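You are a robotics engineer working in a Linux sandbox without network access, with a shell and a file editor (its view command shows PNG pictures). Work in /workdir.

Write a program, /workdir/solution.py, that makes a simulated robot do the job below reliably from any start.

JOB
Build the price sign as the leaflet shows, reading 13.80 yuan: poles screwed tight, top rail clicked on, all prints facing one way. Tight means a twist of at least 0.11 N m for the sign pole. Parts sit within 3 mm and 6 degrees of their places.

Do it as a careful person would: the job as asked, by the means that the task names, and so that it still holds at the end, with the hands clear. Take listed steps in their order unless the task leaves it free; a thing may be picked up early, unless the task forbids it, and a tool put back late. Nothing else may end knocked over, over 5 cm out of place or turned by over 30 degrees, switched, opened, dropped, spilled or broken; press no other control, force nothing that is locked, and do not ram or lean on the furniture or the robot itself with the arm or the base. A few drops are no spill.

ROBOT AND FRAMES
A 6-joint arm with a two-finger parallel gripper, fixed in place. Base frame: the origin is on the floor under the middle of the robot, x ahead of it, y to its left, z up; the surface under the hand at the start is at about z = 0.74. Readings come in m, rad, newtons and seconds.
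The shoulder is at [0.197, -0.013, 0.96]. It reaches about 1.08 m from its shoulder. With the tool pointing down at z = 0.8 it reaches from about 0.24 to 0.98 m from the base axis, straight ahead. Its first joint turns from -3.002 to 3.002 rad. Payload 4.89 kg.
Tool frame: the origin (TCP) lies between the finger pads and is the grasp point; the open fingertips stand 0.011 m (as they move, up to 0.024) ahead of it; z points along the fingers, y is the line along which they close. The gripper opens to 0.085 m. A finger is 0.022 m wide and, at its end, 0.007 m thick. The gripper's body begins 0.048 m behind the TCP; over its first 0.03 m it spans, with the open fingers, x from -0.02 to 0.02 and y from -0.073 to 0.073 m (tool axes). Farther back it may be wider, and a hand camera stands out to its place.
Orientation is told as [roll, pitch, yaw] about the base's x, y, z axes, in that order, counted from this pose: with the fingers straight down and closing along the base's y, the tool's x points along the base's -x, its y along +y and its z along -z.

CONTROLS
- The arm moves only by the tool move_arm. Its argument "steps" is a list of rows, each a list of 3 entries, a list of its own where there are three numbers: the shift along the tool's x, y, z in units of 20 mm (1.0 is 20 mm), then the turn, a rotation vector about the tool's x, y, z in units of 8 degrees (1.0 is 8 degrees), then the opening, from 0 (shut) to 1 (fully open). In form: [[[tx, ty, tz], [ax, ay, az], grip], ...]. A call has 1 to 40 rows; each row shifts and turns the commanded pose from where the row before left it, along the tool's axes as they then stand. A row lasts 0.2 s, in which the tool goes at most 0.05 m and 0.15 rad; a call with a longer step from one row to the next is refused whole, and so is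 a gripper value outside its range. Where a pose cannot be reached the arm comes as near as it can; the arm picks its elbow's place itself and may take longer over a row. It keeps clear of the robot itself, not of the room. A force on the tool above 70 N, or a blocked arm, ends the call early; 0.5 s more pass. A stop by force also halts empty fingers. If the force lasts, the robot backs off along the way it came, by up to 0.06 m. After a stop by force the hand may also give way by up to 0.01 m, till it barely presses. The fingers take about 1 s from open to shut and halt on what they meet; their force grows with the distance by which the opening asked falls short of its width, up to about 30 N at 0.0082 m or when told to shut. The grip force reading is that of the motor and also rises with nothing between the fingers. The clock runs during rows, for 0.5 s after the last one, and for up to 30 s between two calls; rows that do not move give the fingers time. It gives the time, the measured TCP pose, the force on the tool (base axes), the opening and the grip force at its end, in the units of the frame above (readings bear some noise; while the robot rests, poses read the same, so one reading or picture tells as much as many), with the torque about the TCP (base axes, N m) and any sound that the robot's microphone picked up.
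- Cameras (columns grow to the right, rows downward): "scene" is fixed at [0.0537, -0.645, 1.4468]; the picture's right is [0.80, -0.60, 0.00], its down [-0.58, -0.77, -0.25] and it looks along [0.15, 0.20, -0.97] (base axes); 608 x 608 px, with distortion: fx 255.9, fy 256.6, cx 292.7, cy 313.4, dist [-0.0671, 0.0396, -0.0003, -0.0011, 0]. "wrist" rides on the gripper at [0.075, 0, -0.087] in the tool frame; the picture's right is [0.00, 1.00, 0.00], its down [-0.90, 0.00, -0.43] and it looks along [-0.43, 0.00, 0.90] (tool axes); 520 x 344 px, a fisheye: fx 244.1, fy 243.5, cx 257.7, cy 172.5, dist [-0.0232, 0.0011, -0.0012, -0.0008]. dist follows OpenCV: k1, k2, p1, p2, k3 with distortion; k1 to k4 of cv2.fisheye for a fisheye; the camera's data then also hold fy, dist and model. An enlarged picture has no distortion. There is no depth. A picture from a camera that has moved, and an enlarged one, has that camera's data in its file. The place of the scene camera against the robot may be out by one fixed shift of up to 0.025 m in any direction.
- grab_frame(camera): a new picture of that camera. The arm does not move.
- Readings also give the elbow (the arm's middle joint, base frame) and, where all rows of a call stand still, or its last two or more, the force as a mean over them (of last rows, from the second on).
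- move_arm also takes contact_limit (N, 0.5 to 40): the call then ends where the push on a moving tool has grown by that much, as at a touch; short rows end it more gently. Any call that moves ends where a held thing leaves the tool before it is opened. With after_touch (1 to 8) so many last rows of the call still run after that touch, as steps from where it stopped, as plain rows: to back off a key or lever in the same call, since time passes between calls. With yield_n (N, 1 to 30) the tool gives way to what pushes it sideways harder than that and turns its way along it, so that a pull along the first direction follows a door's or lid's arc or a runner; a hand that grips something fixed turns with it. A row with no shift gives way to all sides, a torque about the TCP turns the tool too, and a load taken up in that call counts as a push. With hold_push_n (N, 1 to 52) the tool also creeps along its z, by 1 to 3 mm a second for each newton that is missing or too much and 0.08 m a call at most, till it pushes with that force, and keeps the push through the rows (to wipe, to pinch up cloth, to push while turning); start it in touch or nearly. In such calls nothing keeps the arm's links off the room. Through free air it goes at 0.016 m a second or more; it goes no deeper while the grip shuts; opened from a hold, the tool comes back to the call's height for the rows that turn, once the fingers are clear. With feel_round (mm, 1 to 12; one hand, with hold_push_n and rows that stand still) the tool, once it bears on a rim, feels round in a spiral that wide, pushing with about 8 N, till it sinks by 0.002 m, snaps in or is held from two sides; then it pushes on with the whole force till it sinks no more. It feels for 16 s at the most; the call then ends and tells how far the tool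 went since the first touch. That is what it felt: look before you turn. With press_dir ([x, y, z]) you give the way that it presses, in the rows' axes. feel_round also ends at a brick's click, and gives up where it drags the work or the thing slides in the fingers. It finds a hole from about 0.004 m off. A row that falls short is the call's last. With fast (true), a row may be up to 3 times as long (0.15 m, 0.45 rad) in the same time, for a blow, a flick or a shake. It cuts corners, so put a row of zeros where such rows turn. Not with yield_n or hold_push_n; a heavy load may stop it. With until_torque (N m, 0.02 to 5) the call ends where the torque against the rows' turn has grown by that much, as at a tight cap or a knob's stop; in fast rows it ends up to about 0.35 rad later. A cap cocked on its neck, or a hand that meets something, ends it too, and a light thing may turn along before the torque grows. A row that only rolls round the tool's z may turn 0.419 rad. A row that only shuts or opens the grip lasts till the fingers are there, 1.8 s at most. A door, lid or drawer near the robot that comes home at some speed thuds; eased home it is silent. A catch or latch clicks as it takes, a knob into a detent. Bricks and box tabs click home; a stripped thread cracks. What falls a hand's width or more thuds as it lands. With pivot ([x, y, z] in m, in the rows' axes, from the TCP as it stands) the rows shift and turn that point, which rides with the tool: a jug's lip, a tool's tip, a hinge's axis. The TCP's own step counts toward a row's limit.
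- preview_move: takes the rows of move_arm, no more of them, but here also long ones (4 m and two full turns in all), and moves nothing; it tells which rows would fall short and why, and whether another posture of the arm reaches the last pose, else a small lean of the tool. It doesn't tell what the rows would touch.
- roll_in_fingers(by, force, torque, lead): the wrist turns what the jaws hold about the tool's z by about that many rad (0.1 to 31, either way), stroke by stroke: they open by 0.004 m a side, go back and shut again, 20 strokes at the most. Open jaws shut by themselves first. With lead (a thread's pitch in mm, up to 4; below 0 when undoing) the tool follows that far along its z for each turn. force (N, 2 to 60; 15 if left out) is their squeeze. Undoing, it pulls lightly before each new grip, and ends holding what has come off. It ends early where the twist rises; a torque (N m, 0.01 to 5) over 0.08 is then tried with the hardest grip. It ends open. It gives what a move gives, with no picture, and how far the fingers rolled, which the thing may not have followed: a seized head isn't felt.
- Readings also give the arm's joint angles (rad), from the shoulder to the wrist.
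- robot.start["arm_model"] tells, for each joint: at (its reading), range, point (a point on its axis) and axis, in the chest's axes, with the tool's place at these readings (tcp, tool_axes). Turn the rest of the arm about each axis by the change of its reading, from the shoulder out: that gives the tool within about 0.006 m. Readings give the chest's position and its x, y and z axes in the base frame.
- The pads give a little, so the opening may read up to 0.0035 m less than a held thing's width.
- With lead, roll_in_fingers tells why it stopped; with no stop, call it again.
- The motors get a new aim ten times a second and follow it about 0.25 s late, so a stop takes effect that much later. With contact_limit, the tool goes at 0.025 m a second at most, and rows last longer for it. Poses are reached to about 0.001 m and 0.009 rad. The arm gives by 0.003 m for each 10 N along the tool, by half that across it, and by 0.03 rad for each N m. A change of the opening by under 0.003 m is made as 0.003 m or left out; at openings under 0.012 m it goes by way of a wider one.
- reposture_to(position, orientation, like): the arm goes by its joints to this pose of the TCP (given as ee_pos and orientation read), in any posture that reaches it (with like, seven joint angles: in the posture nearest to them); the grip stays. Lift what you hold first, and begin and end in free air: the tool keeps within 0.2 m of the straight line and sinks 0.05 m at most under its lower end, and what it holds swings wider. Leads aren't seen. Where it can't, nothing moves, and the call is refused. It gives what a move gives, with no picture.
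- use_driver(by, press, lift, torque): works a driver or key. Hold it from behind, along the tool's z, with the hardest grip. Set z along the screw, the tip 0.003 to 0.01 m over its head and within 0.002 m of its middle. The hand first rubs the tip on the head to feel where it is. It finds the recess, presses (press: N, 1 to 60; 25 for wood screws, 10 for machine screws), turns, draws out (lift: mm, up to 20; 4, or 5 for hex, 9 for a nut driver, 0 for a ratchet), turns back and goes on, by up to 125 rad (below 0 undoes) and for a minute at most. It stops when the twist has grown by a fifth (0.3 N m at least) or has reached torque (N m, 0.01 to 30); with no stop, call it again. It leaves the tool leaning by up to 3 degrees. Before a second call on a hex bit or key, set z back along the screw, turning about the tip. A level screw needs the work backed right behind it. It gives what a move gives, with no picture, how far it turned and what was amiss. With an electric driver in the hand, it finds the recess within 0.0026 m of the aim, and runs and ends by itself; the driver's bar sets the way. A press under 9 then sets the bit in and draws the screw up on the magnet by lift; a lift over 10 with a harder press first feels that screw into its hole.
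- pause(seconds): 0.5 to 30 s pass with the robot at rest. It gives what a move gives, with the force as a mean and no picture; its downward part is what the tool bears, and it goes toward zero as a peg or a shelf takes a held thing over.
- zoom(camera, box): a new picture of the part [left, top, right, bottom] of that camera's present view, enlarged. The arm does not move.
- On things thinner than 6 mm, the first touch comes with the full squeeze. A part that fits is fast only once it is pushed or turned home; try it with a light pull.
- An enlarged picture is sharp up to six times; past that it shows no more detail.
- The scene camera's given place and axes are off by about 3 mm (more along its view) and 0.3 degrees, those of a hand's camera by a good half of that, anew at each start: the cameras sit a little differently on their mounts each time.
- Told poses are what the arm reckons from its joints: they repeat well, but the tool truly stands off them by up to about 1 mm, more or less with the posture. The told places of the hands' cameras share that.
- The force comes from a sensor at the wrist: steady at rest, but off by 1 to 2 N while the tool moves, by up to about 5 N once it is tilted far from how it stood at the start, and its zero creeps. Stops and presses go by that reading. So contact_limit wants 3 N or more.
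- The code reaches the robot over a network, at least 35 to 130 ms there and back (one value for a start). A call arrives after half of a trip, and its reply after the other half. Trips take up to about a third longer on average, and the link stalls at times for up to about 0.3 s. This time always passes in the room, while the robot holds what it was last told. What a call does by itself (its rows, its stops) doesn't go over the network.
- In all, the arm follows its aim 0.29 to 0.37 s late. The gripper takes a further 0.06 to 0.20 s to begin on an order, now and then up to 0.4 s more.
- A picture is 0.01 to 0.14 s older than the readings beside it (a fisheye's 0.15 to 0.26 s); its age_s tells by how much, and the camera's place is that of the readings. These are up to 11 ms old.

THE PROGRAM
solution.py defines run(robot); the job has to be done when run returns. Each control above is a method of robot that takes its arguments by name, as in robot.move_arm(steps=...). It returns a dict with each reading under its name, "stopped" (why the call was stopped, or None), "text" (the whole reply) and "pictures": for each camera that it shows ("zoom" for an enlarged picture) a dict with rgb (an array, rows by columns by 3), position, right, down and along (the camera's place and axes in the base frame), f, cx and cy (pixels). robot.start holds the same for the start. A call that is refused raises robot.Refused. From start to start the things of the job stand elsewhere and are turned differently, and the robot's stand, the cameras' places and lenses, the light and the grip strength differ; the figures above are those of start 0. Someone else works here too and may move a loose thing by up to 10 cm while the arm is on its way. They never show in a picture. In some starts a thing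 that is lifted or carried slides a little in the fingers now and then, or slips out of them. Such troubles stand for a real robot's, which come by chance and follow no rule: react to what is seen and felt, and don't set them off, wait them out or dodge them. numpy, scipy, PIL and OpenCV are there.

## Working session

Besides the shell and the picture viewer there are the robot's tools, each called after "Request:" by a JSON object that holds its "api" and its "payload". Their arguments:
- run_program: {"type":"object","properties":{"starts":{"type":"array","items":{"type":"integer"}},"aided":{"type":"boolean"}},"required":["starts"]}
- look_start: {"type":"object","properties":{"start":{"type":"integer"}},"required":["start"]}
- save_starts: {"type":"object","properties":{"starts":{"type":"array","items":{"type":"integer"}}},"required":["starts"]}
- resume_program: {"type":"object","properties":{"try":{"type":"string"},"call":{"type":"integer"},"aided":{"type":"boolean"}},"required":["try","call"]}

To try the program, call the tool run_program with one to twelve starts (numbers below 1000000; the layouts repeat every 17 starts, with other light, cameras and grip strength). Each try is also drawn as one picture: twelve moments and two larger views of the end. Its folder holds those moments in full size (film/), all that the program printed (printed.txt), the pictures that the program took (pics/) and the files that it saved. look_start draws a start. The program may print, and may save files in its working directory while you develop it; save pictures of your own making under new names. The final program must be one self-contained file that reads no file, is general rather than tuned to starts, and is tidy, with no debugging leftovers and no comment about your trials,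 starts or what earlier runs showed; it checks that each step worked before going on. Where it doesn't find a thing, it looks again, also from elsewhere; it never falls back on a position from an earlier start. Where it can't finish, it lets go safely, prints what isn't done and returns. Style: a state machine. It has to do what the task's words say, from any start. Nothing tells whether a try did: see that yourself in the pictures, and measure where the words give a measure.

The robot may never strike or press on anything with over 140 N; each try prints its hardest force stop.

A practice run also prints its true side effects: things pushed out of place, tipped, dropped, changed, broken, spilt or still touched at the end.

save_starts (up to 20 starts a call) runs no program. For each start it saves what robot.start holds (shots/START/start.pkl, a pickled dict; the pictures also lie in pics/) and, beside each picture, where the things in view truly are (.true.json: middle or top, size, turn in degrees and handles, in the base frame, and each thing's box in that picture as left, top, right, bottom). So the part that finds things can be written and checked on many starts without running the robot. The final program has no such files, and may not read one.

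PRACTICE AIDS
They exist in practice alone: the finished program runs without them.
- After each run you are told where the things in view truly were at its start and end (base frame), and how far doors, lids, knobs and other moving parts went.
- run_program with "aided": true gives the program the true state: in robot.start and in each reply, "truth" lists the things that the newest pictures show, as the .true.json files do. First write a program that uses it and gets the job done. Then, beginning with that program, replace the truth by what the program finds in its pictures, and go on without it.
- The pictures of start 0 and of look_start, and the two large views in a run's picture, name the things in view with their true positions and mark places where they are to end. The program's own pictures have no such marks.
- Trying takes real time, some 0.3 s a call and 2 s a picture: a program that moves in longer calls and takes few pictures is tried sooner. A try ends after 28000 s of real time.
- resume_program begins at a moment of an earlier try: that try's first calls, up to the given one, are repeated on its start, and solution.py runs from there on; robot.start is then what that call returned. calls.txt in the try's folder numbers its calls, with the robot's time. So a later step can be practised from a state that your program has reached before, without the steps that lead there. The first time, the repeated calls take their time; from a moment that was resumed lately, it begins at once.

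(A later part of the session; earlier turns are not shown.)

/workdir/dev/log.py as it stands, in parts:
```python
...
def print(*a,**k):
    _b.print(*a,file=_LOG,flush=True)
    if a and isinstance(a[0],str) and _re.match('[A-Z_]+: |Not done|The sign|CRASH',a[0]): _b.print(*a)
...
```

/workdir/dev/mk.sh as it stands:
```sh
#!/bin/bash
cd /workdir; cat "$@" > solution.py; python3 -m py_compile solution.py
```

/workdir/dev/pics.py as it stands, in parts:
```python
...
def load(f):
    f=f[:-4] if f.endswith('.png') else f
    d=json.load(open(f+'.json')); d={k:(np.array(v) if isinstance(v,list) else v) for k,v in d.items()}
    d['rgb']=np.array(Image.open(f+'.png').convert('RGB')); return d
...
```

Request:
{"api": "run_program", "payload": {"starts": [61,62,63,64,65,66], "aided": true}}

```text
start 61: the program ran to its end; ended at 1635 s after 826 calls; force stops 0; side effects: none; picture: runs/040_start61/film.png
truly, at the start (base frame, m): sign base middle [0.363, 0.652, 0.752], turned -84.0 degrees; price frame middle [0.689, 0.709, 0.782], turned 1.0 degrees; yuan tile middle [0.152, 0.554, 0.781], turned -5.0 degrees; number one tile middle [0.078, 0.641, 0.781], turned -5.0 degrees; number three tile middle [-0.01, 0.568, 0.781], turned -5.0 degrees; number eight tile middle [0.024, 0.645, 0.781], turned -5.0 degrees; number zero tile middle [0.098, 0.559, 0.781], turned -5.0 degrees; name card middle [0.672, 0.548, 0.782], turned 0.0 degrees; orange starburst middle [0.802, 0.51, 0.795], turned 0.0 degrees; sign pole middle [0.764, 0.593, 0.751], turned 95.0 degrees; sign pole middle [0.795, 0.446, 0.754], turned -40.0 degrees; top rail middle [0.693, 0.641, 0.755], turned -2.0 degrees; number seven tile middle [0.044, 0.563, 0.781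], turned -5.0 degrees; number five tile middle [0.132, 0.636, 0.781], turned -5.0 degrees; tile holder middle [0.075, 0.601, 0.754], turned -5.0 degrees
truly, at the end (base frame, m): sign base middle [0.363, 0.652, 0.752], turned -84.0 degrees; price frame middle [0.364, 0.651, 0.864], turned -84.0 degrees; yuan tile middle [0.355, 0.738, 0.867], turned -84.0 degrees; number one tile middle [0.358, 0.697, 0.867], turned -84.0 degrees; number three tile middle [0.363, 0.657, 0.867], turned -84.0 degrees; number eight tile middle [0.369, 0.606, 0.867], turned -84.0 degrees; number zero tile middle [0.373, 0.564, 0.867], turned -84.0 degrees; name card middle [0.361, 0.673, 0.939], turned -84.0 degrees; orange starburst middle [0.374, 0.56, 0.952], turned -84.0 degrees; sign pole middle [0.356, 0.721, 0.794], turned -177.0 degrees; sign pole middle [0.371, 0.582, 0.794], turned -108.0 degrees; top rail middle [0.364, 0.651, 0.913], turned -84.0 degrees; number five tile middle [0.132, 0.636, 0.781], turned -5.0 degrees; number seven tile middle [0.044, 0.563, 0.781], turned -5.0 degrees; tile holder middle [0.075, 0.601, 0.754], turned -5.0 degrees; leaflet middle [0.422, 0.918, 0.873], turned -13.0 degrees
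CHECK: the tile does not sit in its place
CHECK: the name card does not sit in its place
CHECK: the name card does not sit in its place
CHECK: the name card does not sit in its place
INJECT: weigh name card jam [0.3 0.2 0.2]
CHECK: the starburst does not sit in its place
CHECK: the starburst does not sit in its place
CHECK: the starburst does not sit in its place
INJECT: weigh starburst free [ 0.  -0.1  0.3]
The sign is built.

start 62: the program ran to its end; ended at 1558 s after 795 calls; force stops 0; side effects: none; picture: runs/040_start62/film.png
truly, at the start (base frame, m): sign base middle [0.431, 0.58, 0.752], turned 159.0 degrees; price frame middle [0.741, 0.725, 0.782], turned 30.0 degrees; yuan tile middle [0.221, 0.447, 0.781], turned -1.0 degrees; number one tile middle [0.141, 0.528, 0.781], turned -1.0 degrees; number three tile middle [0.059, 0.449, 0.781], turned -1.0 degrees; number eight tile middle [0.087, 0.529, 0.781], turned -1.0 degrees; number zero tile middle [0.167, 0.448, 0.781], turned -1.0 degrees; name card middle [0.665, 0.469, 0.782], turned 5.0 degrees; orange starburst middle [0.798, 0.443, 0.795], turned 5.0 degrees; sign pole middle [0.886, 0.407, 0.751], turned 83.0 degrees; sign pole middle [0.413, 0.444, 0.751], turned 33.0 degrees; top rail middle [0.704, 0.581, 0.751], turned -11.0 degrees; number seven tile middle [0.113, 0.448, 0.781], turned -1.0 degrees; tile holder middle [0.141, 0.488, 0.754], turned -1.0 degrees; number five tile middle [0.195, 0.527, 0.781], turned -1.0 degrees
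truly, at the end (base frame, m): sign base middle [0.431, 0.58, 0.752], turned 159.0 degrees; price frame middle [0.431, 0.581, 0.864], turned -21.0 degrees; yuan tile middle [0.349, 0.612, 0.867], turned -21.0 degrees; number one tile middle [0.388, 0.597, 0.867], turned -21.0 degrees; number three tile middle [0.426, 0.582, 0.867], turned -21.0 degrees; number eight tile middle [0.473, 0.564, 0.867], turned -21.0 degrees; number zero tile middle [0.512, 0.549, 0.867], turned -21.0 degrees; name card middle [0.411, 0.588, 0.939], turned -21.0 degrees; orange starburst middle [0.517, 0.548, 0.952], turned -21.0 degrees; sign pole middle [0.497, 0.555, 0.794], turned -120.0 degrees; sign pole middle [0.366, 0.605, 0.794], turned -101.0 degrees; top rail middle [0.431, 0.581, 0.913], turned -21.0 degrees; number five tile middle [0.195, 0.527, 0.781], turned -1.0 degrees; number seven tile middle [0.113, 0.448, 0.781], turned -1.0 degrees; tile holder middle [0.141, 0.488, 0.754], turned -1.0 degrees
CHECK: the tile does not sit in its place
PLACE: the top rail has shifted in the fingers
CHECK: the name card does not sit in its place
CHECK: the name card does not sit in its place
CHECK: the name card does not sit in its place
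INJECT: weigh name card jam [0.6 0.5 0. ]
CHECK: the starburst does not sit in its place
The sign is built.

start 63: the program ran to its end; ended at 1437 s after 748 calls; force stops 0; side effects: none; picture: runs/040_start63/film.png
truly, at the start (base frame, m): sign base middle [0.329, 0.468, 0.752], turned -15.0 degrees; price frame middle [0.801, 0.75, 0.782], turned 159.0 degrees; yuan tile middle [0.265, 0.69, 0.781], turned 9.0 degrees; number one tile middle [0.173, 0.756, 0.781], turned 9.0 degrees; number three tile middle [0.106, 0.664, 0.781], turned 9.0 degrees; number eight tile middle [0.119, 0.747, 0.781], turned 9.0 degrees; number zero tile middle [0.212, 0.681, 0.781], turned 9.0 degrees; name card middle [0.664, 0.521, 0.782], turned 3.0 degrees; orange starburst middle [0.796, 0.491, 0.795], turned 3.0 degrees; sign pole middle [0.501, 0.495, 0.751], turned 141.0 degrees; sign pole middle [0.812, 0.617, 0.751], turned 180.0 degrees; top rail middle [0.615, 0.623, 0.755], turned -20.0 degrees; card holder middle [0.706, 0.498, 0.756], turned 3.0 degrees
truly, at the end (base frame, m): sign base middle [0.328, 0.467, 0.752], turned -16.0 degrees; price frame middle [0.328, 0.467, 0.864], turned -15.0 degrees; number three tile middle [0.323, 0.469, 0.867], turned -15.0 degrees; number eight tile middle [0.372, 0.455, 0.867], turned -15.0 degrees; number zero tile middle [0.412, 0.444, 0.867], turned -16.0 degrees; name card middle [0.307, 0.473, 0.939], turned -16.0 degrees; orange starburst middle [0.417, 0.443, 0.952], turned -15.0 degrees; sign pole middle [0.261, 0.486, 0.794], turned 35.0 degrees; sign pole middle [0.396, 0.448, 0.794], turned -150.0 degrees; top rail middle [0.328, 0.467, 0.913], turned -15.0 degrees; leaflet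 middle [0.45, 0.94, 0.873], turned -1.0 degrees; number five tile middle [0.226, 0.765, 0.781], turned 9.0 degrees; number seven tile middle [0.159, 0.672, 0.781], turned 9.0 degrees; tile holder middle [0.179, 0.717, 0.754], turned 9.0 degrees
TAKE: the pole is no longer where it was
CHECK: the tile does not sit in its place
CHECK: the name card does not sit in its place
CHECK: the name card does not sit in its place
CHECK: the name card does not sit in its place
INJECT: weigh name card jam [ 0.7  0.4 -0.3]
CHECK: the starburst does not sit in its place
The sign is built.

start 64: the program ran to its end; ended at 1923 s after 1021 calls; force stops 0; side effects: none; picture: runs/040_start64/film.png
truly, at the start (base frame, m): sign base middle [0.38, 0.654, 0.752], turned -34.0 degrees; price frame middle [0.648, 0.712, 0.782], turned -170.0 degrees; yuan tile middle [0.18, 0.616, 0.781], turned 3.0 degrees; number one tile middle [0.095, 0.692, 0.781], turned 3.0 degrees; number three tile middle [0.019, 0.608, 0.781], turned 3.0 degrees; number eight tile middle [0.041, 0.689, 0.781], turned 3.0 degrees; number zero tile middle [0.126, 0.613, 0.781], turned 3.0 degrees; name card middle [0.667, 0.511, 0.782], turned -8.0 degrees; orange starburst middle [0.79, 0.456, 0.795], turned -8.0 degrees; sign pole middle [0.829, 0.508, 0.763], turned 105.0 degrees; sign pole middle [0.487, 0.407, 0.751], turned -41.0 degrees; top rail middle [0.704, 0.588, 0.755], turned -3.0 degrees
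truly, at the end (base frame, m): sign base middle [0.38, 0.654, 0.752], turned -34.0 degrees; price frame middle [0.381, 0.654, 0.864], turned -34.0 degrees; yuan tile middle [0.308, 0.703, 0.867], turned -34.0 degrees; number one tile middle [0.343, 0.679, 0.867], turned -34.0 degrees; number three tile middle [0.377, 0.656, 0.867], turned -34.0 degrees; number eight tile middle [0.419, 0.628, 0.867], turned -34.0 degrees; number zero tile middle [0.452, 0.605, 0.867], turned -34.0 degrees; name card middle [0.363, 0.666, 0.939], turned -34.0 degrees; orange starburst middle [0.456, 0.602, 0.952], turned -34.0 degrees; sign pole middle [0.322, 0.694, 0.794], turned -89.0 degrees; sign pole middle [0.438, 0.615, 0.794], turned -122.0 degrees; top rail middle [0.381, 0.654, 0.913], turned -34.0 degrees; number seven tile middle [0.073, 0.61, 0.781], turned 3.0 degrees
CHECK: the tile does not sit in its place
TAKE: the part slipped out of the fingers
CHECK: the name card does not sit in its place
CHECK: the name card does not sit in its place
CHECK: the name card does not sit in its place
INJECT: weigh name card free [-0.8 -0.1  0.7]
PLACE: the starburst has shifted in the fingers
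PLACE: the starburst has shifted in the fingers
PLACE: the part slipped out of the fingers
PLACE: the part slipped out of the fingers
CHECK: the starburst does not sit in its place
CHECK: the starburst does not sit in its place
CHECK: the starburst does not sit in its place
INJECT: weigh starburst jam [-0.5  0.4  0.1]
The sign is built.

start 65: the program ran to its end; ended at 1990 s after 1055 calls; force stops 0; side effects: none; picture: runs/040_start65/film.png
truly, at the start (base frame, m): sign base middle [0.375, 0.58, 0.752], turned 83.0 degrees; price frame middle [0.604, 0.792, 0.782], turned -174.0 degrees; yuan tile middle [0.138, 0.549, 0.781], turned -17.0 degrees; number one tile middle [0.085, 0.649, 0.781], turned -17.0 degrees; number three tile middle [-0.016, 0.597, 0.781], turned -17.0 degrees; number eight tile middle [0.033, 0.665, 0.781], turned -17.0 degrees; number zero tile middle [0.087, 0.565, 0.781], turned -17.0 degrees; name card middle [0.662, 0.556, 0.782], turned 17.0 degrees; orange starburst middle [0.797, 0.558, 0.795], turned 17.0 degrees; sign pole middle [0.353, 0.723, 0.754], turned 101.0 degrees; sign pole middle [0.492, 0.516, 0.751], turned 63.0 degrees; top rail middle [0.639, 0.699, 0.751], turned -163.0 degrees; number five tile middle [0.136, 0.633, 0.781], turned -17.0 degrees; tile holder middle [0.073, 0.611, 0.754], turned -17.0 degrees; number seven tile middle [0.035, 0.581, 0.781], turned -17.0 degrees; card holder middle [0.708, 0.544, 0.756], turned 17.0 degrees
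truly, at the end (base frame, m): sign base middle [0.374, 0.58, 0.752], turned 83.0 degrees; price frame middle [0.375, 0.58, 0.864], turned -97.0 degrees; yuan tile middle [0.386, 0.666, 0.867], turned -97.0 degrees; number one tile middle [0.38, 0.626, 0.867], turned -97.0 degrees; number three tile middle [0.375, 0.585, 0.867], turned -97.0 degrees; number eight tile middle [0.369, 0.534, 0.867], turned -97.0 degrees; number zero tile middle [0.364, 0.494, 0.867], turned -97.0 degrees; name card middle [0.377, 0.603, 0.939], turned -97.0 degrees; orange starburst middle [0.364, 0.489, 0.952], turned -97.0 degrees; sign pole middle [0.383, 0.649, 0.794], turned -103.0 degrees; sign pole middle [0.366, 0.51, 0.794], turned -110.0 degrees; top rail middle [0.375, 0.58, 0.913], turned -97.0 degrees; number seven tile middle [0.035, 0.581, 0.781], turned -17.0 degrees; tile holder middle [0.073, 0.611, 0.754], turned -17.0 degrees; number five tile middle [0.136, 0.633, 0.781], turned -17.0 degrees
TAKE: the pole is no longer where it was
TAKE: the pole is no longer where it was
CHECK: the tile does not sit in its place
CHECK: the tile does not sit in its place
CHECK: the tile does not sit in its place
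INJECT: weigh tile free [0.  0.  1.3]
TAKE: the frame comes up with the part
PLACE: the top rail has shifted in the fingers
RECOVER: the part slipped out of the fingers
TAKE: the top rail is no longer where it was
TAKE: the top rail is no longer where it was
PLACE: the top rail has shifted in the fingers
PLACE: the part slipped out of the fingers
CHECK: the name card does not sit in its place
CHECK: the name card does not sit in its place
CHECK: the name card does not sit in its place
INJECT: weigh name card jam [ 1.  -0.1  0.8]
CHECK: the starburst does not sit in its place
The sign is built.

start 66: the program ran to its end; ended at 1871 s after 967 calls; force stops 0; side effects: none; picture: runs/040_start66/film.png
truly, at the start (base frame, m): sign base middle [0.493, 0.586, 0.752], turned 77.0 degrees; price frame middle [0.777, 0.772, 0.782], turned 100.0 degrees; yuan tile middle [0.272, 0.654, 0.781], turned 32.0 degrees; number one tile middle [0.161, 0.679, 0.781], turned 32.0 degrees; number three tile middle [0.134, 0.569, 0.781], turned 32.0 degrees; number eight tile middle [0.115, 0.651, 0.781], turned 32.0 degrees; number zero tile middle [0.226, 0.625, 0.781], turned 32.0 degrees; name card middle [0.733, 0.54, 0.782], turned 3.0 degrees; orange starburst middle [0.865, 0.511, 0.795], turned 3.0 degrees; sign pole middle [0.624, 0.572, 0.751], turned 97.0 degrees; sign pole middle [0.628, 0.732, 0.751], turned 34.0 degrees; top rail middle [0.61, 0.392, 0.751], turned 166.0 degrees; number seven tile middle [0.18, 0.597, 0.781], turned 32.0 degrees
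truly, at the end (base frame, m): sign base middle [0.493, 0.585, 0.752], turned 76.0 degrees; price frame middle [0.493, 0.586, 0.864], turned -103.0 degrees; yuan tile middle [0.513, 0.671, 0.867], turned -103.0 degrees; number one tile middle [0.503, 0.631, 0.867], turned -103.0 degrees; number three tile middle [0.494, 0.591, 0.867], turned -103.0 degrees; number eight tile middle [0.482, 0.541, 0.867], turned -103.0 degrees; number zero tile middle [0.472, 0.501, 0.867], turned -103.0 degrees; name card middle [0.498, 0.608, 0.939], turned -103.0 degrees; orange starburst middle [0.472, 0.496, 0.952], turned -103.0 degrees; sign pole middle [0.509, 0.654, 0.794], turned -88.0 degrees; sign pole middle [0.476, 0.517, 0.794], turned -126.0 degrees; top rail middle [0.493, 0.586, 0.913], turned -103.0 degrees; number five tile middle [0.207, 0.708, 0.781], turned 32.0 degrees; number seven tile middle [0.18, 0.597, 0.781], turned 32.0 degrees; tile holder middle [0.182, 0.646, 0.754], turned 32.0 degrees
CHECK: the tile does not sit in its place
CHECK: the tile does not sit in its place
CHECK: the tile does not sit in its place
INJECT: weigh tile jam [ 2.6 -0.7  1. ]
PLACE: the part slipped out of the fingers
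PLACE: the top rail has shifted in the fingers
CHECK: the name card does not sit in its place
CHECK: the name card does not sit in its place
CHECK: the name card does not sit in its place
INJECT: weigh name card free [ 0.2 -0.4  0.8]
CHECK: the starburst does not sit in its place
The sign is built.
```

```bash
cd /workdir; ls; ls dev src; cat /tmp/reg_new.txt | tail -5; cat /tmp/reg_old.txt | tail -5; ps aux | grep reg.py | head; cat dev/reg.py
```

```text
__pycache__
dev
pics
runs
shots
solution.py
src
src_032
src_033
src_035
src_036
src_new
start0
dev:
askew.py
ck.py
clean.py
dims.py
drop.py
e1.py
e2.py
e3.py
e4.py
e5.py
e6.py
e7.py
final_036.py
fitdims.py
fm.py
lg
lg2
lib.py
log.py
mk.sh
mont.py
mover.py
pics.py
probe.py
reg.py
res.sh
rp.py
s103.pkl
st.py
sub.py
t_cal.py
t_cal2.py
t_find.py
t_fit.py
t_pad.py
t_plan.py
t_pole.py
t_poles.py
t_x.py
t_y.py
t_z.py
tr
truth.py
x1.py
x2.py
x3.py
x4.py
x5.py

src:
a_geom.py
b_shapes.py
c_parts.py
d_vision.py
e_world.py
f_arm.py
g_eyes.py
h_table.py
h_zsearch.py
h_zzprints.py
i_scene.py
j_grasps.py
k_hand.py
l_job.py
done
done
agent    11973  0.0  0.0   4320  2700 ?        S    22:40   0:00 grep reg.py
import sys
src=open('/workdir/dev/lib.py').read().replace('/workdir/src/','/workdir/'+sys.argv[1]+'/').replace('/tmp/all.py','/tmp/all_'+sys.argv[1]+'.py')
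exec(open('/workdir/dev/rp.py').read().replace("open('/workdir/dev/lib.py').read()","src"))
cv2.setNumThreads(1); out={}
for run in sorted(glob.glob('/workdir/runs/03[45]_*')):
    for i,d in enumerate(snaps(run,'settle')):
        s=d['parts'][d['part']][1]
        if s not in('RAIL','FRAME','POLE','CARD','STAR','CLOSED_FRAME') or (s=='FRAME' and i%3) or i>140: continue
        try: sc=scene(d); p=sc.part; t0=time.time(); ok=sc.settle(p,sc.views)
        except Exception as e: print('exc',run,i,repr(e)); continue
        e=terr(p.shape,p.T,sc.truth); m=p.middle; c=[t for t in sc.truth if _TN[p.shape] in t['name']]
        yaw=abs(wrap(heading(p.T[:3,0])-min(c,key=lambda t:np.linalg.norm(t['centre']-m))['yaw']*DEG))/DEG if c else 0
        out[run[-11:],i]=(s,ok,e,yaw,time.time()-t0)
    pickle.dump(out,open('/tmp/reg_'+sys.argv[1]+'.pkl','wb'))
print('done')
```

```bash
cd /workdir; python3 - <<'E'
import pickle,numpy as np
a=pickle.load(open('/tmp/reg_src_036.pkl','rb'));b=pickle.load(open('/tmp/reg_src_new.pkl','rb'))
print(len(a),len(b))
from collections import defaultdict
S=defaultdict(list)
for k in a:
    if k not in b: print('missing',k); continue
    x,y=a[k],b[k]
    S[x[0]].append((x[1],y[1],x[4],y[4]))
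    ex,ey=x[2],y[2]
    if x[1]!=y[1] or (ex and ey and (abs(ex[0]-ey[0])>1 or abs(ex[1]-ey[1])>2)) or abs(x[3]-y[3])>5:
        print(k,x[0],'old',x[1],np.round(ex,1) if ex else None,round(x[3]),'new',y[1],np.round(ey,1) if ey else None,round(y[3]))
for s,v in S.items():
    v=np.array(v,float); print(s,len(v),v.mean(0).round(2))
E
```

```text
673 673
('035_start54', 55) CARD old True [4.3 0.2] 0 new True [0.9 0.2] 3
('035_start55', 37) RAIL old True [0.3 0. ] 180 new True [0.8 5.9] 0
('035_start58', 16) POLE old True [380.3  85.2] 10 new True [392.9  87. ] 5
('035_start58', 102) CARD old True [2.5 0.1] 20 new True [2.6 0.1] 57
('035_start59', 62) CARD old True [0.8 3.9] 1 new True [1.7 1. ] 0
POLE 235 [0.54 0.54 0.89 1.57]
FRAME 76 [1.   1.   1.77 1.45]
RAIL 86 [1.   1.   1.32 1.92]
CARD 93 [1.   1.   0.84 0.62]
CLOSED_FRAME 93 [1.   1.   2.32 2.24]
STAR 90 [1.   1.   0.77 0.63]
```

```bash
cd /workdir; diff -r src src_new && echo same; cat src/l_job.py
```

```text
same


# ---------------------------------------------------------------- the job

Step = collections.namedtuple("Step", "words part legend carrier place entry rest")
STEPS = [*(Step(f"screw on the {nth} pole", "pole", None, "base", (x, 0, 12), 12, 8)
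           for nth, x in zip(("first", "second"), STUDS)),
         Step("set the frame on the poles", "frame", None, "base", (0, 0, 82), 14, 5),
         *(Step(f"put in the {glyph.replace('Y', 'yuan')} tile", "tile", glyph, "frame", (x, 0, 15.6), 40, 8)
           for glyph, x in zip(PRICE, SLOTS)),
         Step("click on the top rail", "top rail", None, "frame", (0, 0, 75.6), 8.4, 6),
         Step("put in the name card", "name card", None, "frame", (-21.7, 0, 86.4), 13, 5),
         Step("put in the starburst", "starburst", None, "frame", (92, 0, 86.4), 20, 6)]
State = enum.Enum("State", "SURVEY NEXT FIND PLAN CLEAR DRAG TAKE PLACE SCREW CLICK STRAIGHTEN CHECK REVIEW "
                           "RECOVER GIVE_UP PARK END")


class Job:
    """The state machine. Each state is the method of that name, and gives the state that follows."""

    PATIENCE = 12
    TORQUE = 0.2

    def __init__(self, robot):
        self.robot, self.arm = robot, Arm(robot)
        self.scene = Scene(self.arm)
        self.hand = Hand(self.scene)
        self.todo, self.done, self.views = list(STEPS), {}, []
        self.troubles, self.misses, self.reviews, self.shunned = 0, 0, 0, collections.Counter()
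        self.part = self.goal = self.leg = None
        self.fastened = False

    def run(self):
        state = State.SURVEY
        while state is not State.END:
            try:
                state = getattr(self, state.name.lower())()
            except (Trouble, self.robot.Refused) as trouble:
                print(f"{state.name}: {trouble}")
                self.troubles += 1
                if state in (State.GIVE_UP, State.PARK):
                    state = State.PARK if state is State.GIVE_UP else State.END
                else:
                    state = State.RECOVER if self.troubles <= self.PATIENCE else State.GIVE_UP

    def survey(self):
        """Find the table and everything on it; each new attempt adds pictures from other places."""
        scene = self.scene
        if scene.table is None:
            self.views = scene.glance()
        self.views += scene.overview(0.37 - 0.03 * min(self.troubles, 3), 20 * (self.troubles % 2))
        scene.table = Table(self.views, scene.inside)
        sharp = [view for view in self.views if view.fisheye is None]
        scene.discover(sharp)
        scene.calibrate(sharp)
        scene.locate(scene.named("base"))
        return State.NEXT

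    def next(self):
        if not self.todo:
            return State.REVIEW
        step, base = self.todo[0], self.scene.named("base")
        if step.part == "frame":
            self.scene.parts = [part for part in self.scene.parts if part.shape is not POLE]
            base.shape = STAND
            base.T = max(twins(BASE, base.T), key=lambda T: T[:3, 1] @ (T[:3, 3] - self.arm.kin.origin))
        if step.part == "name card":
            self.scene.parts = [part for part in self.scene.parts if part.shape is not RAIL]
            self.scene.named("frame").shape = CLOSED_FRAME
        self.goal = Place(self.scene.named(step.carrier), at(*step.place), step.entry, step.rest)
        self.part, self.leg, self.troubles = None, None, 0
        self.fastened = self.arm.clicked = False
        self.shunned.clear()
        return State.FIND

    def choose(self, step):
        """The part that a step calls for: the nearest of its kind, and of the tiles the one with the right print."""
        spare = [part for part in self.scene.parts if part.name == step.part and part not in self.done.values()]
        spare.sort(key=lambda part: np.linalg.norm(part.middle - self.goal.carrier.middle))
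        for unread in [None] + (spare if step.legend else []):
            if unread is not None and unread.legend is None:
                self.scene.locate(unread)
            for part in spare:
                if step.legend in (None, part.legend):
                    return part
        raise Trouble(f"no tile reads {step.legend}")

    def error(self, part, goal):
        """How far a part is from its goal: sideways, in height, and in angle."""
        off = apply(inv(goal.T), part.middle) - part.shape.middle
        if part.shape is POLE:
            angle = misplaced(POLE, part.T, goal.T)[1]
        else:
            angle = min(apart(T, goal.T)[1] for T in twins(part.shape, part.T))
        return math.hypot(off[0], off[1]), abs(off[2]), angle

    def sits(self, part, goal):
        aside, high, angle = self.error(part, goal)
        return math.hypot(aside, high) < 3 * MM and angle < 6 * DEG

    def find(self):
        if self.part is None or self.part.name != self.todo[0].part:
            self.part = self.choose(self.todo[0])
        self.scene.locate(self.part)
        aside, high, angle = self.error(self.part, self.goal)
        needs_fastening = self.part.shape in (POLE, RAIL)
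        if self.sits(self.part, self.goal) and (self.fastened or not needs_fastening):
            return self.finish()
        if needs_fastening and aside < 5 * MM and high < 9 * MM and angle < 8 * DEG:
            return State.SCREW if self.part.shape is POLE else State.CLICK
        askew = self.part.shape in (TILE, CARD, STAR) and aside < 7 * MM and high < 6 * MM and angle < 20 * DEG
        return State.STRAIGHTEN if askew and self.shunned[State.STRAIGHTEN] < 2 else State.PLAN

    def way_for(self, part):
        """The next leg for the step's part towards its goal, or for any other part towards a bare spot."""
        scene, hand, obstacles = self.scene, self.hand, self.scene.obstacles(part)
        goals = [self.goal]
        if part.name != self.todo[0].part:
            goals = [place for place in rests(scene, part, obstacles)
                     if place.T[2, 2] > 0.9 and np.linalg.norm(place.T[:3, 3] - part.T[:3, 3]) > 0.1]
        if hand.part is None:
            here = holds(obstacles, grasps_of(part.shape), twins(part.shape, part.T), hand.LIFT)
            return next_leg(scene, part, goals, here, self.shunned)
        for rough in sorted({hand.grasp.rough, hand.grasp.rough or self.misses >= 2}, reverse=True):
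            hand.grasp = Grasp(inv(self.arm.load.T), hand.grasp.width, 0, rough)
            leg = next_leg(scene, part, goals, {hand.grasp: None}, self.shunned)
            if leg is not None:
                return leg
        return None

    def plan(self):
        """Choose the next leg. The starburst is printed on both faces, so once it has fallen either may be its front."""
        self.troubles += 0.5
        if self.troubles > self.PATIENCE:
            return State.GIVE_UP
        self.leg = self.way_for(self.part)
        if self.leg is None and self.hand.part is None and self.part.shape is STAR and self.part.on is None:
            self.part.T = flipped(STAR, self.part.T, EZ)
            self.leg = self.way_for(self.part)
        if self.leg is not None:
            return State.TAKE if self.hand.part is None else State.PLACE
        if self.hand.part is None:
            return State.CLEAR
        self.hand.set_aside()
        return State.FIND

    def clear(self):
        """No grip will do where the part lies. If the loose frame or rail is what hinders, move that first."""
        for other in self.scene.others(self.part):
            if other.shape in (FRAME, RAIL) and other not in self.done.values():
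                other.absent = True
                hinders = self.way_for(self.part) is not None
                other.absent = False
                if hinders:
                    self.part = other
                    self.scene.locate(other)
                    return State.PLAN
        return State.DRAG

    def drag(self):
        """Draw the part into the open, each time by another way."""
        ways = list(itertools.islice(drags(self.scene.obstacles(self.part), self.scene.table, self.part), 3))
        if not ways:
            raise Trouble(f"the {self.part.name} cannot be got at")
        self.hand.drag(self.part, *ways[self.shunned[State.DRAG] % len(ways)])
        self.shunned[State.DRAG] += 1
        return State.FIND

    def take(self):
        self.misses, carrier = 0, self.part.on
        self.hand.grip(self.part, self.leg[0])
        if carrier is not None and carrier.on is not None:
            self.hand.ease_out(carrier)
        self.hand.lift()
        if self.hand.grasp.rough:
            self.hand.inspect()
        return State.PLACE

    def place(self):
        _, place, hold = self.leg
        self.hand.seat(place.at(hold.T))
        if place is self.goal and self.part.shape is RAIL:
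            return State.CLICK
        self.hand.let_go(hold.opening, place.carrier)
        if place is not self.goal:
            return State.FIND
        return State.SCREW if self.part.shape is POLE else State.CHECK

    def top_hold(self):
        """The best hold from straight above on the part where it stands."""
        part, obstacles = self.part, self.scene.obstacles(self.part)
        found = holds(obstacles, grasps_of(part.shape)[:2], twins(part.shape, part.T), 0.02)
        if not found:
            raise Trouble(f"the {part.name} cannot be reached from above")
        return min(found.values(), key=lambda hold: hold.cost + self.shunned[hold.grasp])

    def screw(self):
        """Screw the pole down till it is tight; if it bound before it was down, undo it a little first."""
        part = self.part
        part.T = shifted(self.goal.T, self.error(part, self.goal)[1] * EZ)
        part.on = self.goal.carrier
        self.hand.approach(part, self.top_hold())
        if self.fastened:
            self.arm.unscrew()
        self.fastened = any(self.arm.screw(self.TORQUE) for _ in range(3))
        self.hand.withdraw()
        if not self.fastened:
            raise Trouble("the pole does not get tight")
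        return State.CHECK

    def click(self):
        hand = self.hand
        if hand.part is None:
            hand.grip(self.part, self.top_hold())
        self.fastened = hand.click()
        hand.let_go(hand.grasp.width + 0.012, self.goal.carrier)
        return State.CHECK

    def straighten(self):
        """The part is in its place, but askew: grip it where it should be and press it down."""
        self.shunned[State.STRAIGHTEN] += 1
        self.part.T = shifted(self.goal.T, self.error(self.part, self.goal)[1] * EZ)
        hold = self.top_hold()
        self.hand.grip(self.part, hold, look=False)
        self.arm.press(6)
        self.hand.let_go(hold.opening, self.goal.carrier)
        return State.CHECK

    def check(self):
        part = self.part
        part.T = self.goal.T
        self.scene.locate(part)
        if not self.sits(part, self.goal):
            raise Trouble(f"the {part.name} does not sit in its place")
        if part.shape is RAIL and not self.fastened:
            raise Trouble("the top rail did not click")
        return self.finish()

    def finish(self):
        step = self.todo.pop(0)
        self.part.on, self.done[step] = self.goal.carrier, self.part
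        self.part = self.goal = None
        print(f"Done: {step.words}.")
        return State.NEXT

    def review(self):
        """Look at the whole sign from the front. A card or starburst that is out of place is put in again."""
        scene = self.scene
        parts = [scene.named(name) for name in ("base", "frame", "starburst", "name card")]
        views = scene.look(parts, (60, 25), 0.02)
        seen = {part: scene.settle(part, views) for part in parts}
        for step, part in [(step, part) for step, part in self.done.items() if part in scene.parts]:
            goal = Place(scene.named(step.carrier), at(*step.place))
            if part.shape is TILE:
                good = read(TILE, goal.T, views, scene.others(part))[0] in (None, step.legend)
            else:
                if not (seen[part] and self.sits(part, goal)):
                    scene.locate(part)
                good = self.sits(part, goal)
            if not good:
                self.todo.append(step)
                del self.done[step]
        self.reviews += 1
        if not self.todo:
            print("The sign is built.")
            return State.PARK
        return State.NEXT if self.reviews < 3 and all(step in STEPS[-2:] for step in self.todo) else State.GIVE_UP

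    def recover(self):
        """Get clear, see what has become of the part and its carrier, and take the step up again from there."""
        hand, scene = self.hand, self.scene
        if self.leg is not None:
            self.shunned[self.leg[-1].grasp] += 0.5
        self.leg, self.misses = None, self.misses + 1
        hand.withdraw()
        if self.goal is None:
            return State.REVIEW if self.done else State.SURVEY
        if hand.part is not None:
            try:
                hand.inspect()
            except Trouble:
                hand.withdraw()
                if hand.part is not None:
                    hand.set_aside()
        if self.part is not None and self.part.absent and hand.part is None:
            scene.locate(self.part)
        scene.locate(self.goal.carrier)
        return State.FIND if hand.part is None else State.PLAN

    def give_up(self):
        print("Not done: " + ("; ".join(step.words for step in self.todo) or "the last look at the sign") + ".")
        self.hand.withdraw()
        if self.hand.part is not None:
            self.hand.set_aside()
        return State.PARK

    def park(self):
        """Leave the hand open, well above everything."""
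        arm, scene = self.arm, self.scene
        if scene.table is not None:
            spots = scene.bare_spots(0.25, arm.aim[:3, 3])[:1]
            scene.go(q for spot in spots for q in scene.eyes.stances(scene.obstacles(), spot[None], 0.45, 0))
        if self.hand.part is None:
            arm.grip(arm.WIDEST)
        return State.END


def run(robot):
    Job(robot).run()
```

```bash
cd /workdir; dev/mk.sh src/[a-l]_*.py; wc -l solution.py; python3 -c "import solution; print('ok')"; grep -n "open(\|pickle\|truth\|aided" solution.py; cp solution.py dev/final_041.py
```

```text
2433 solution.py
ok
```

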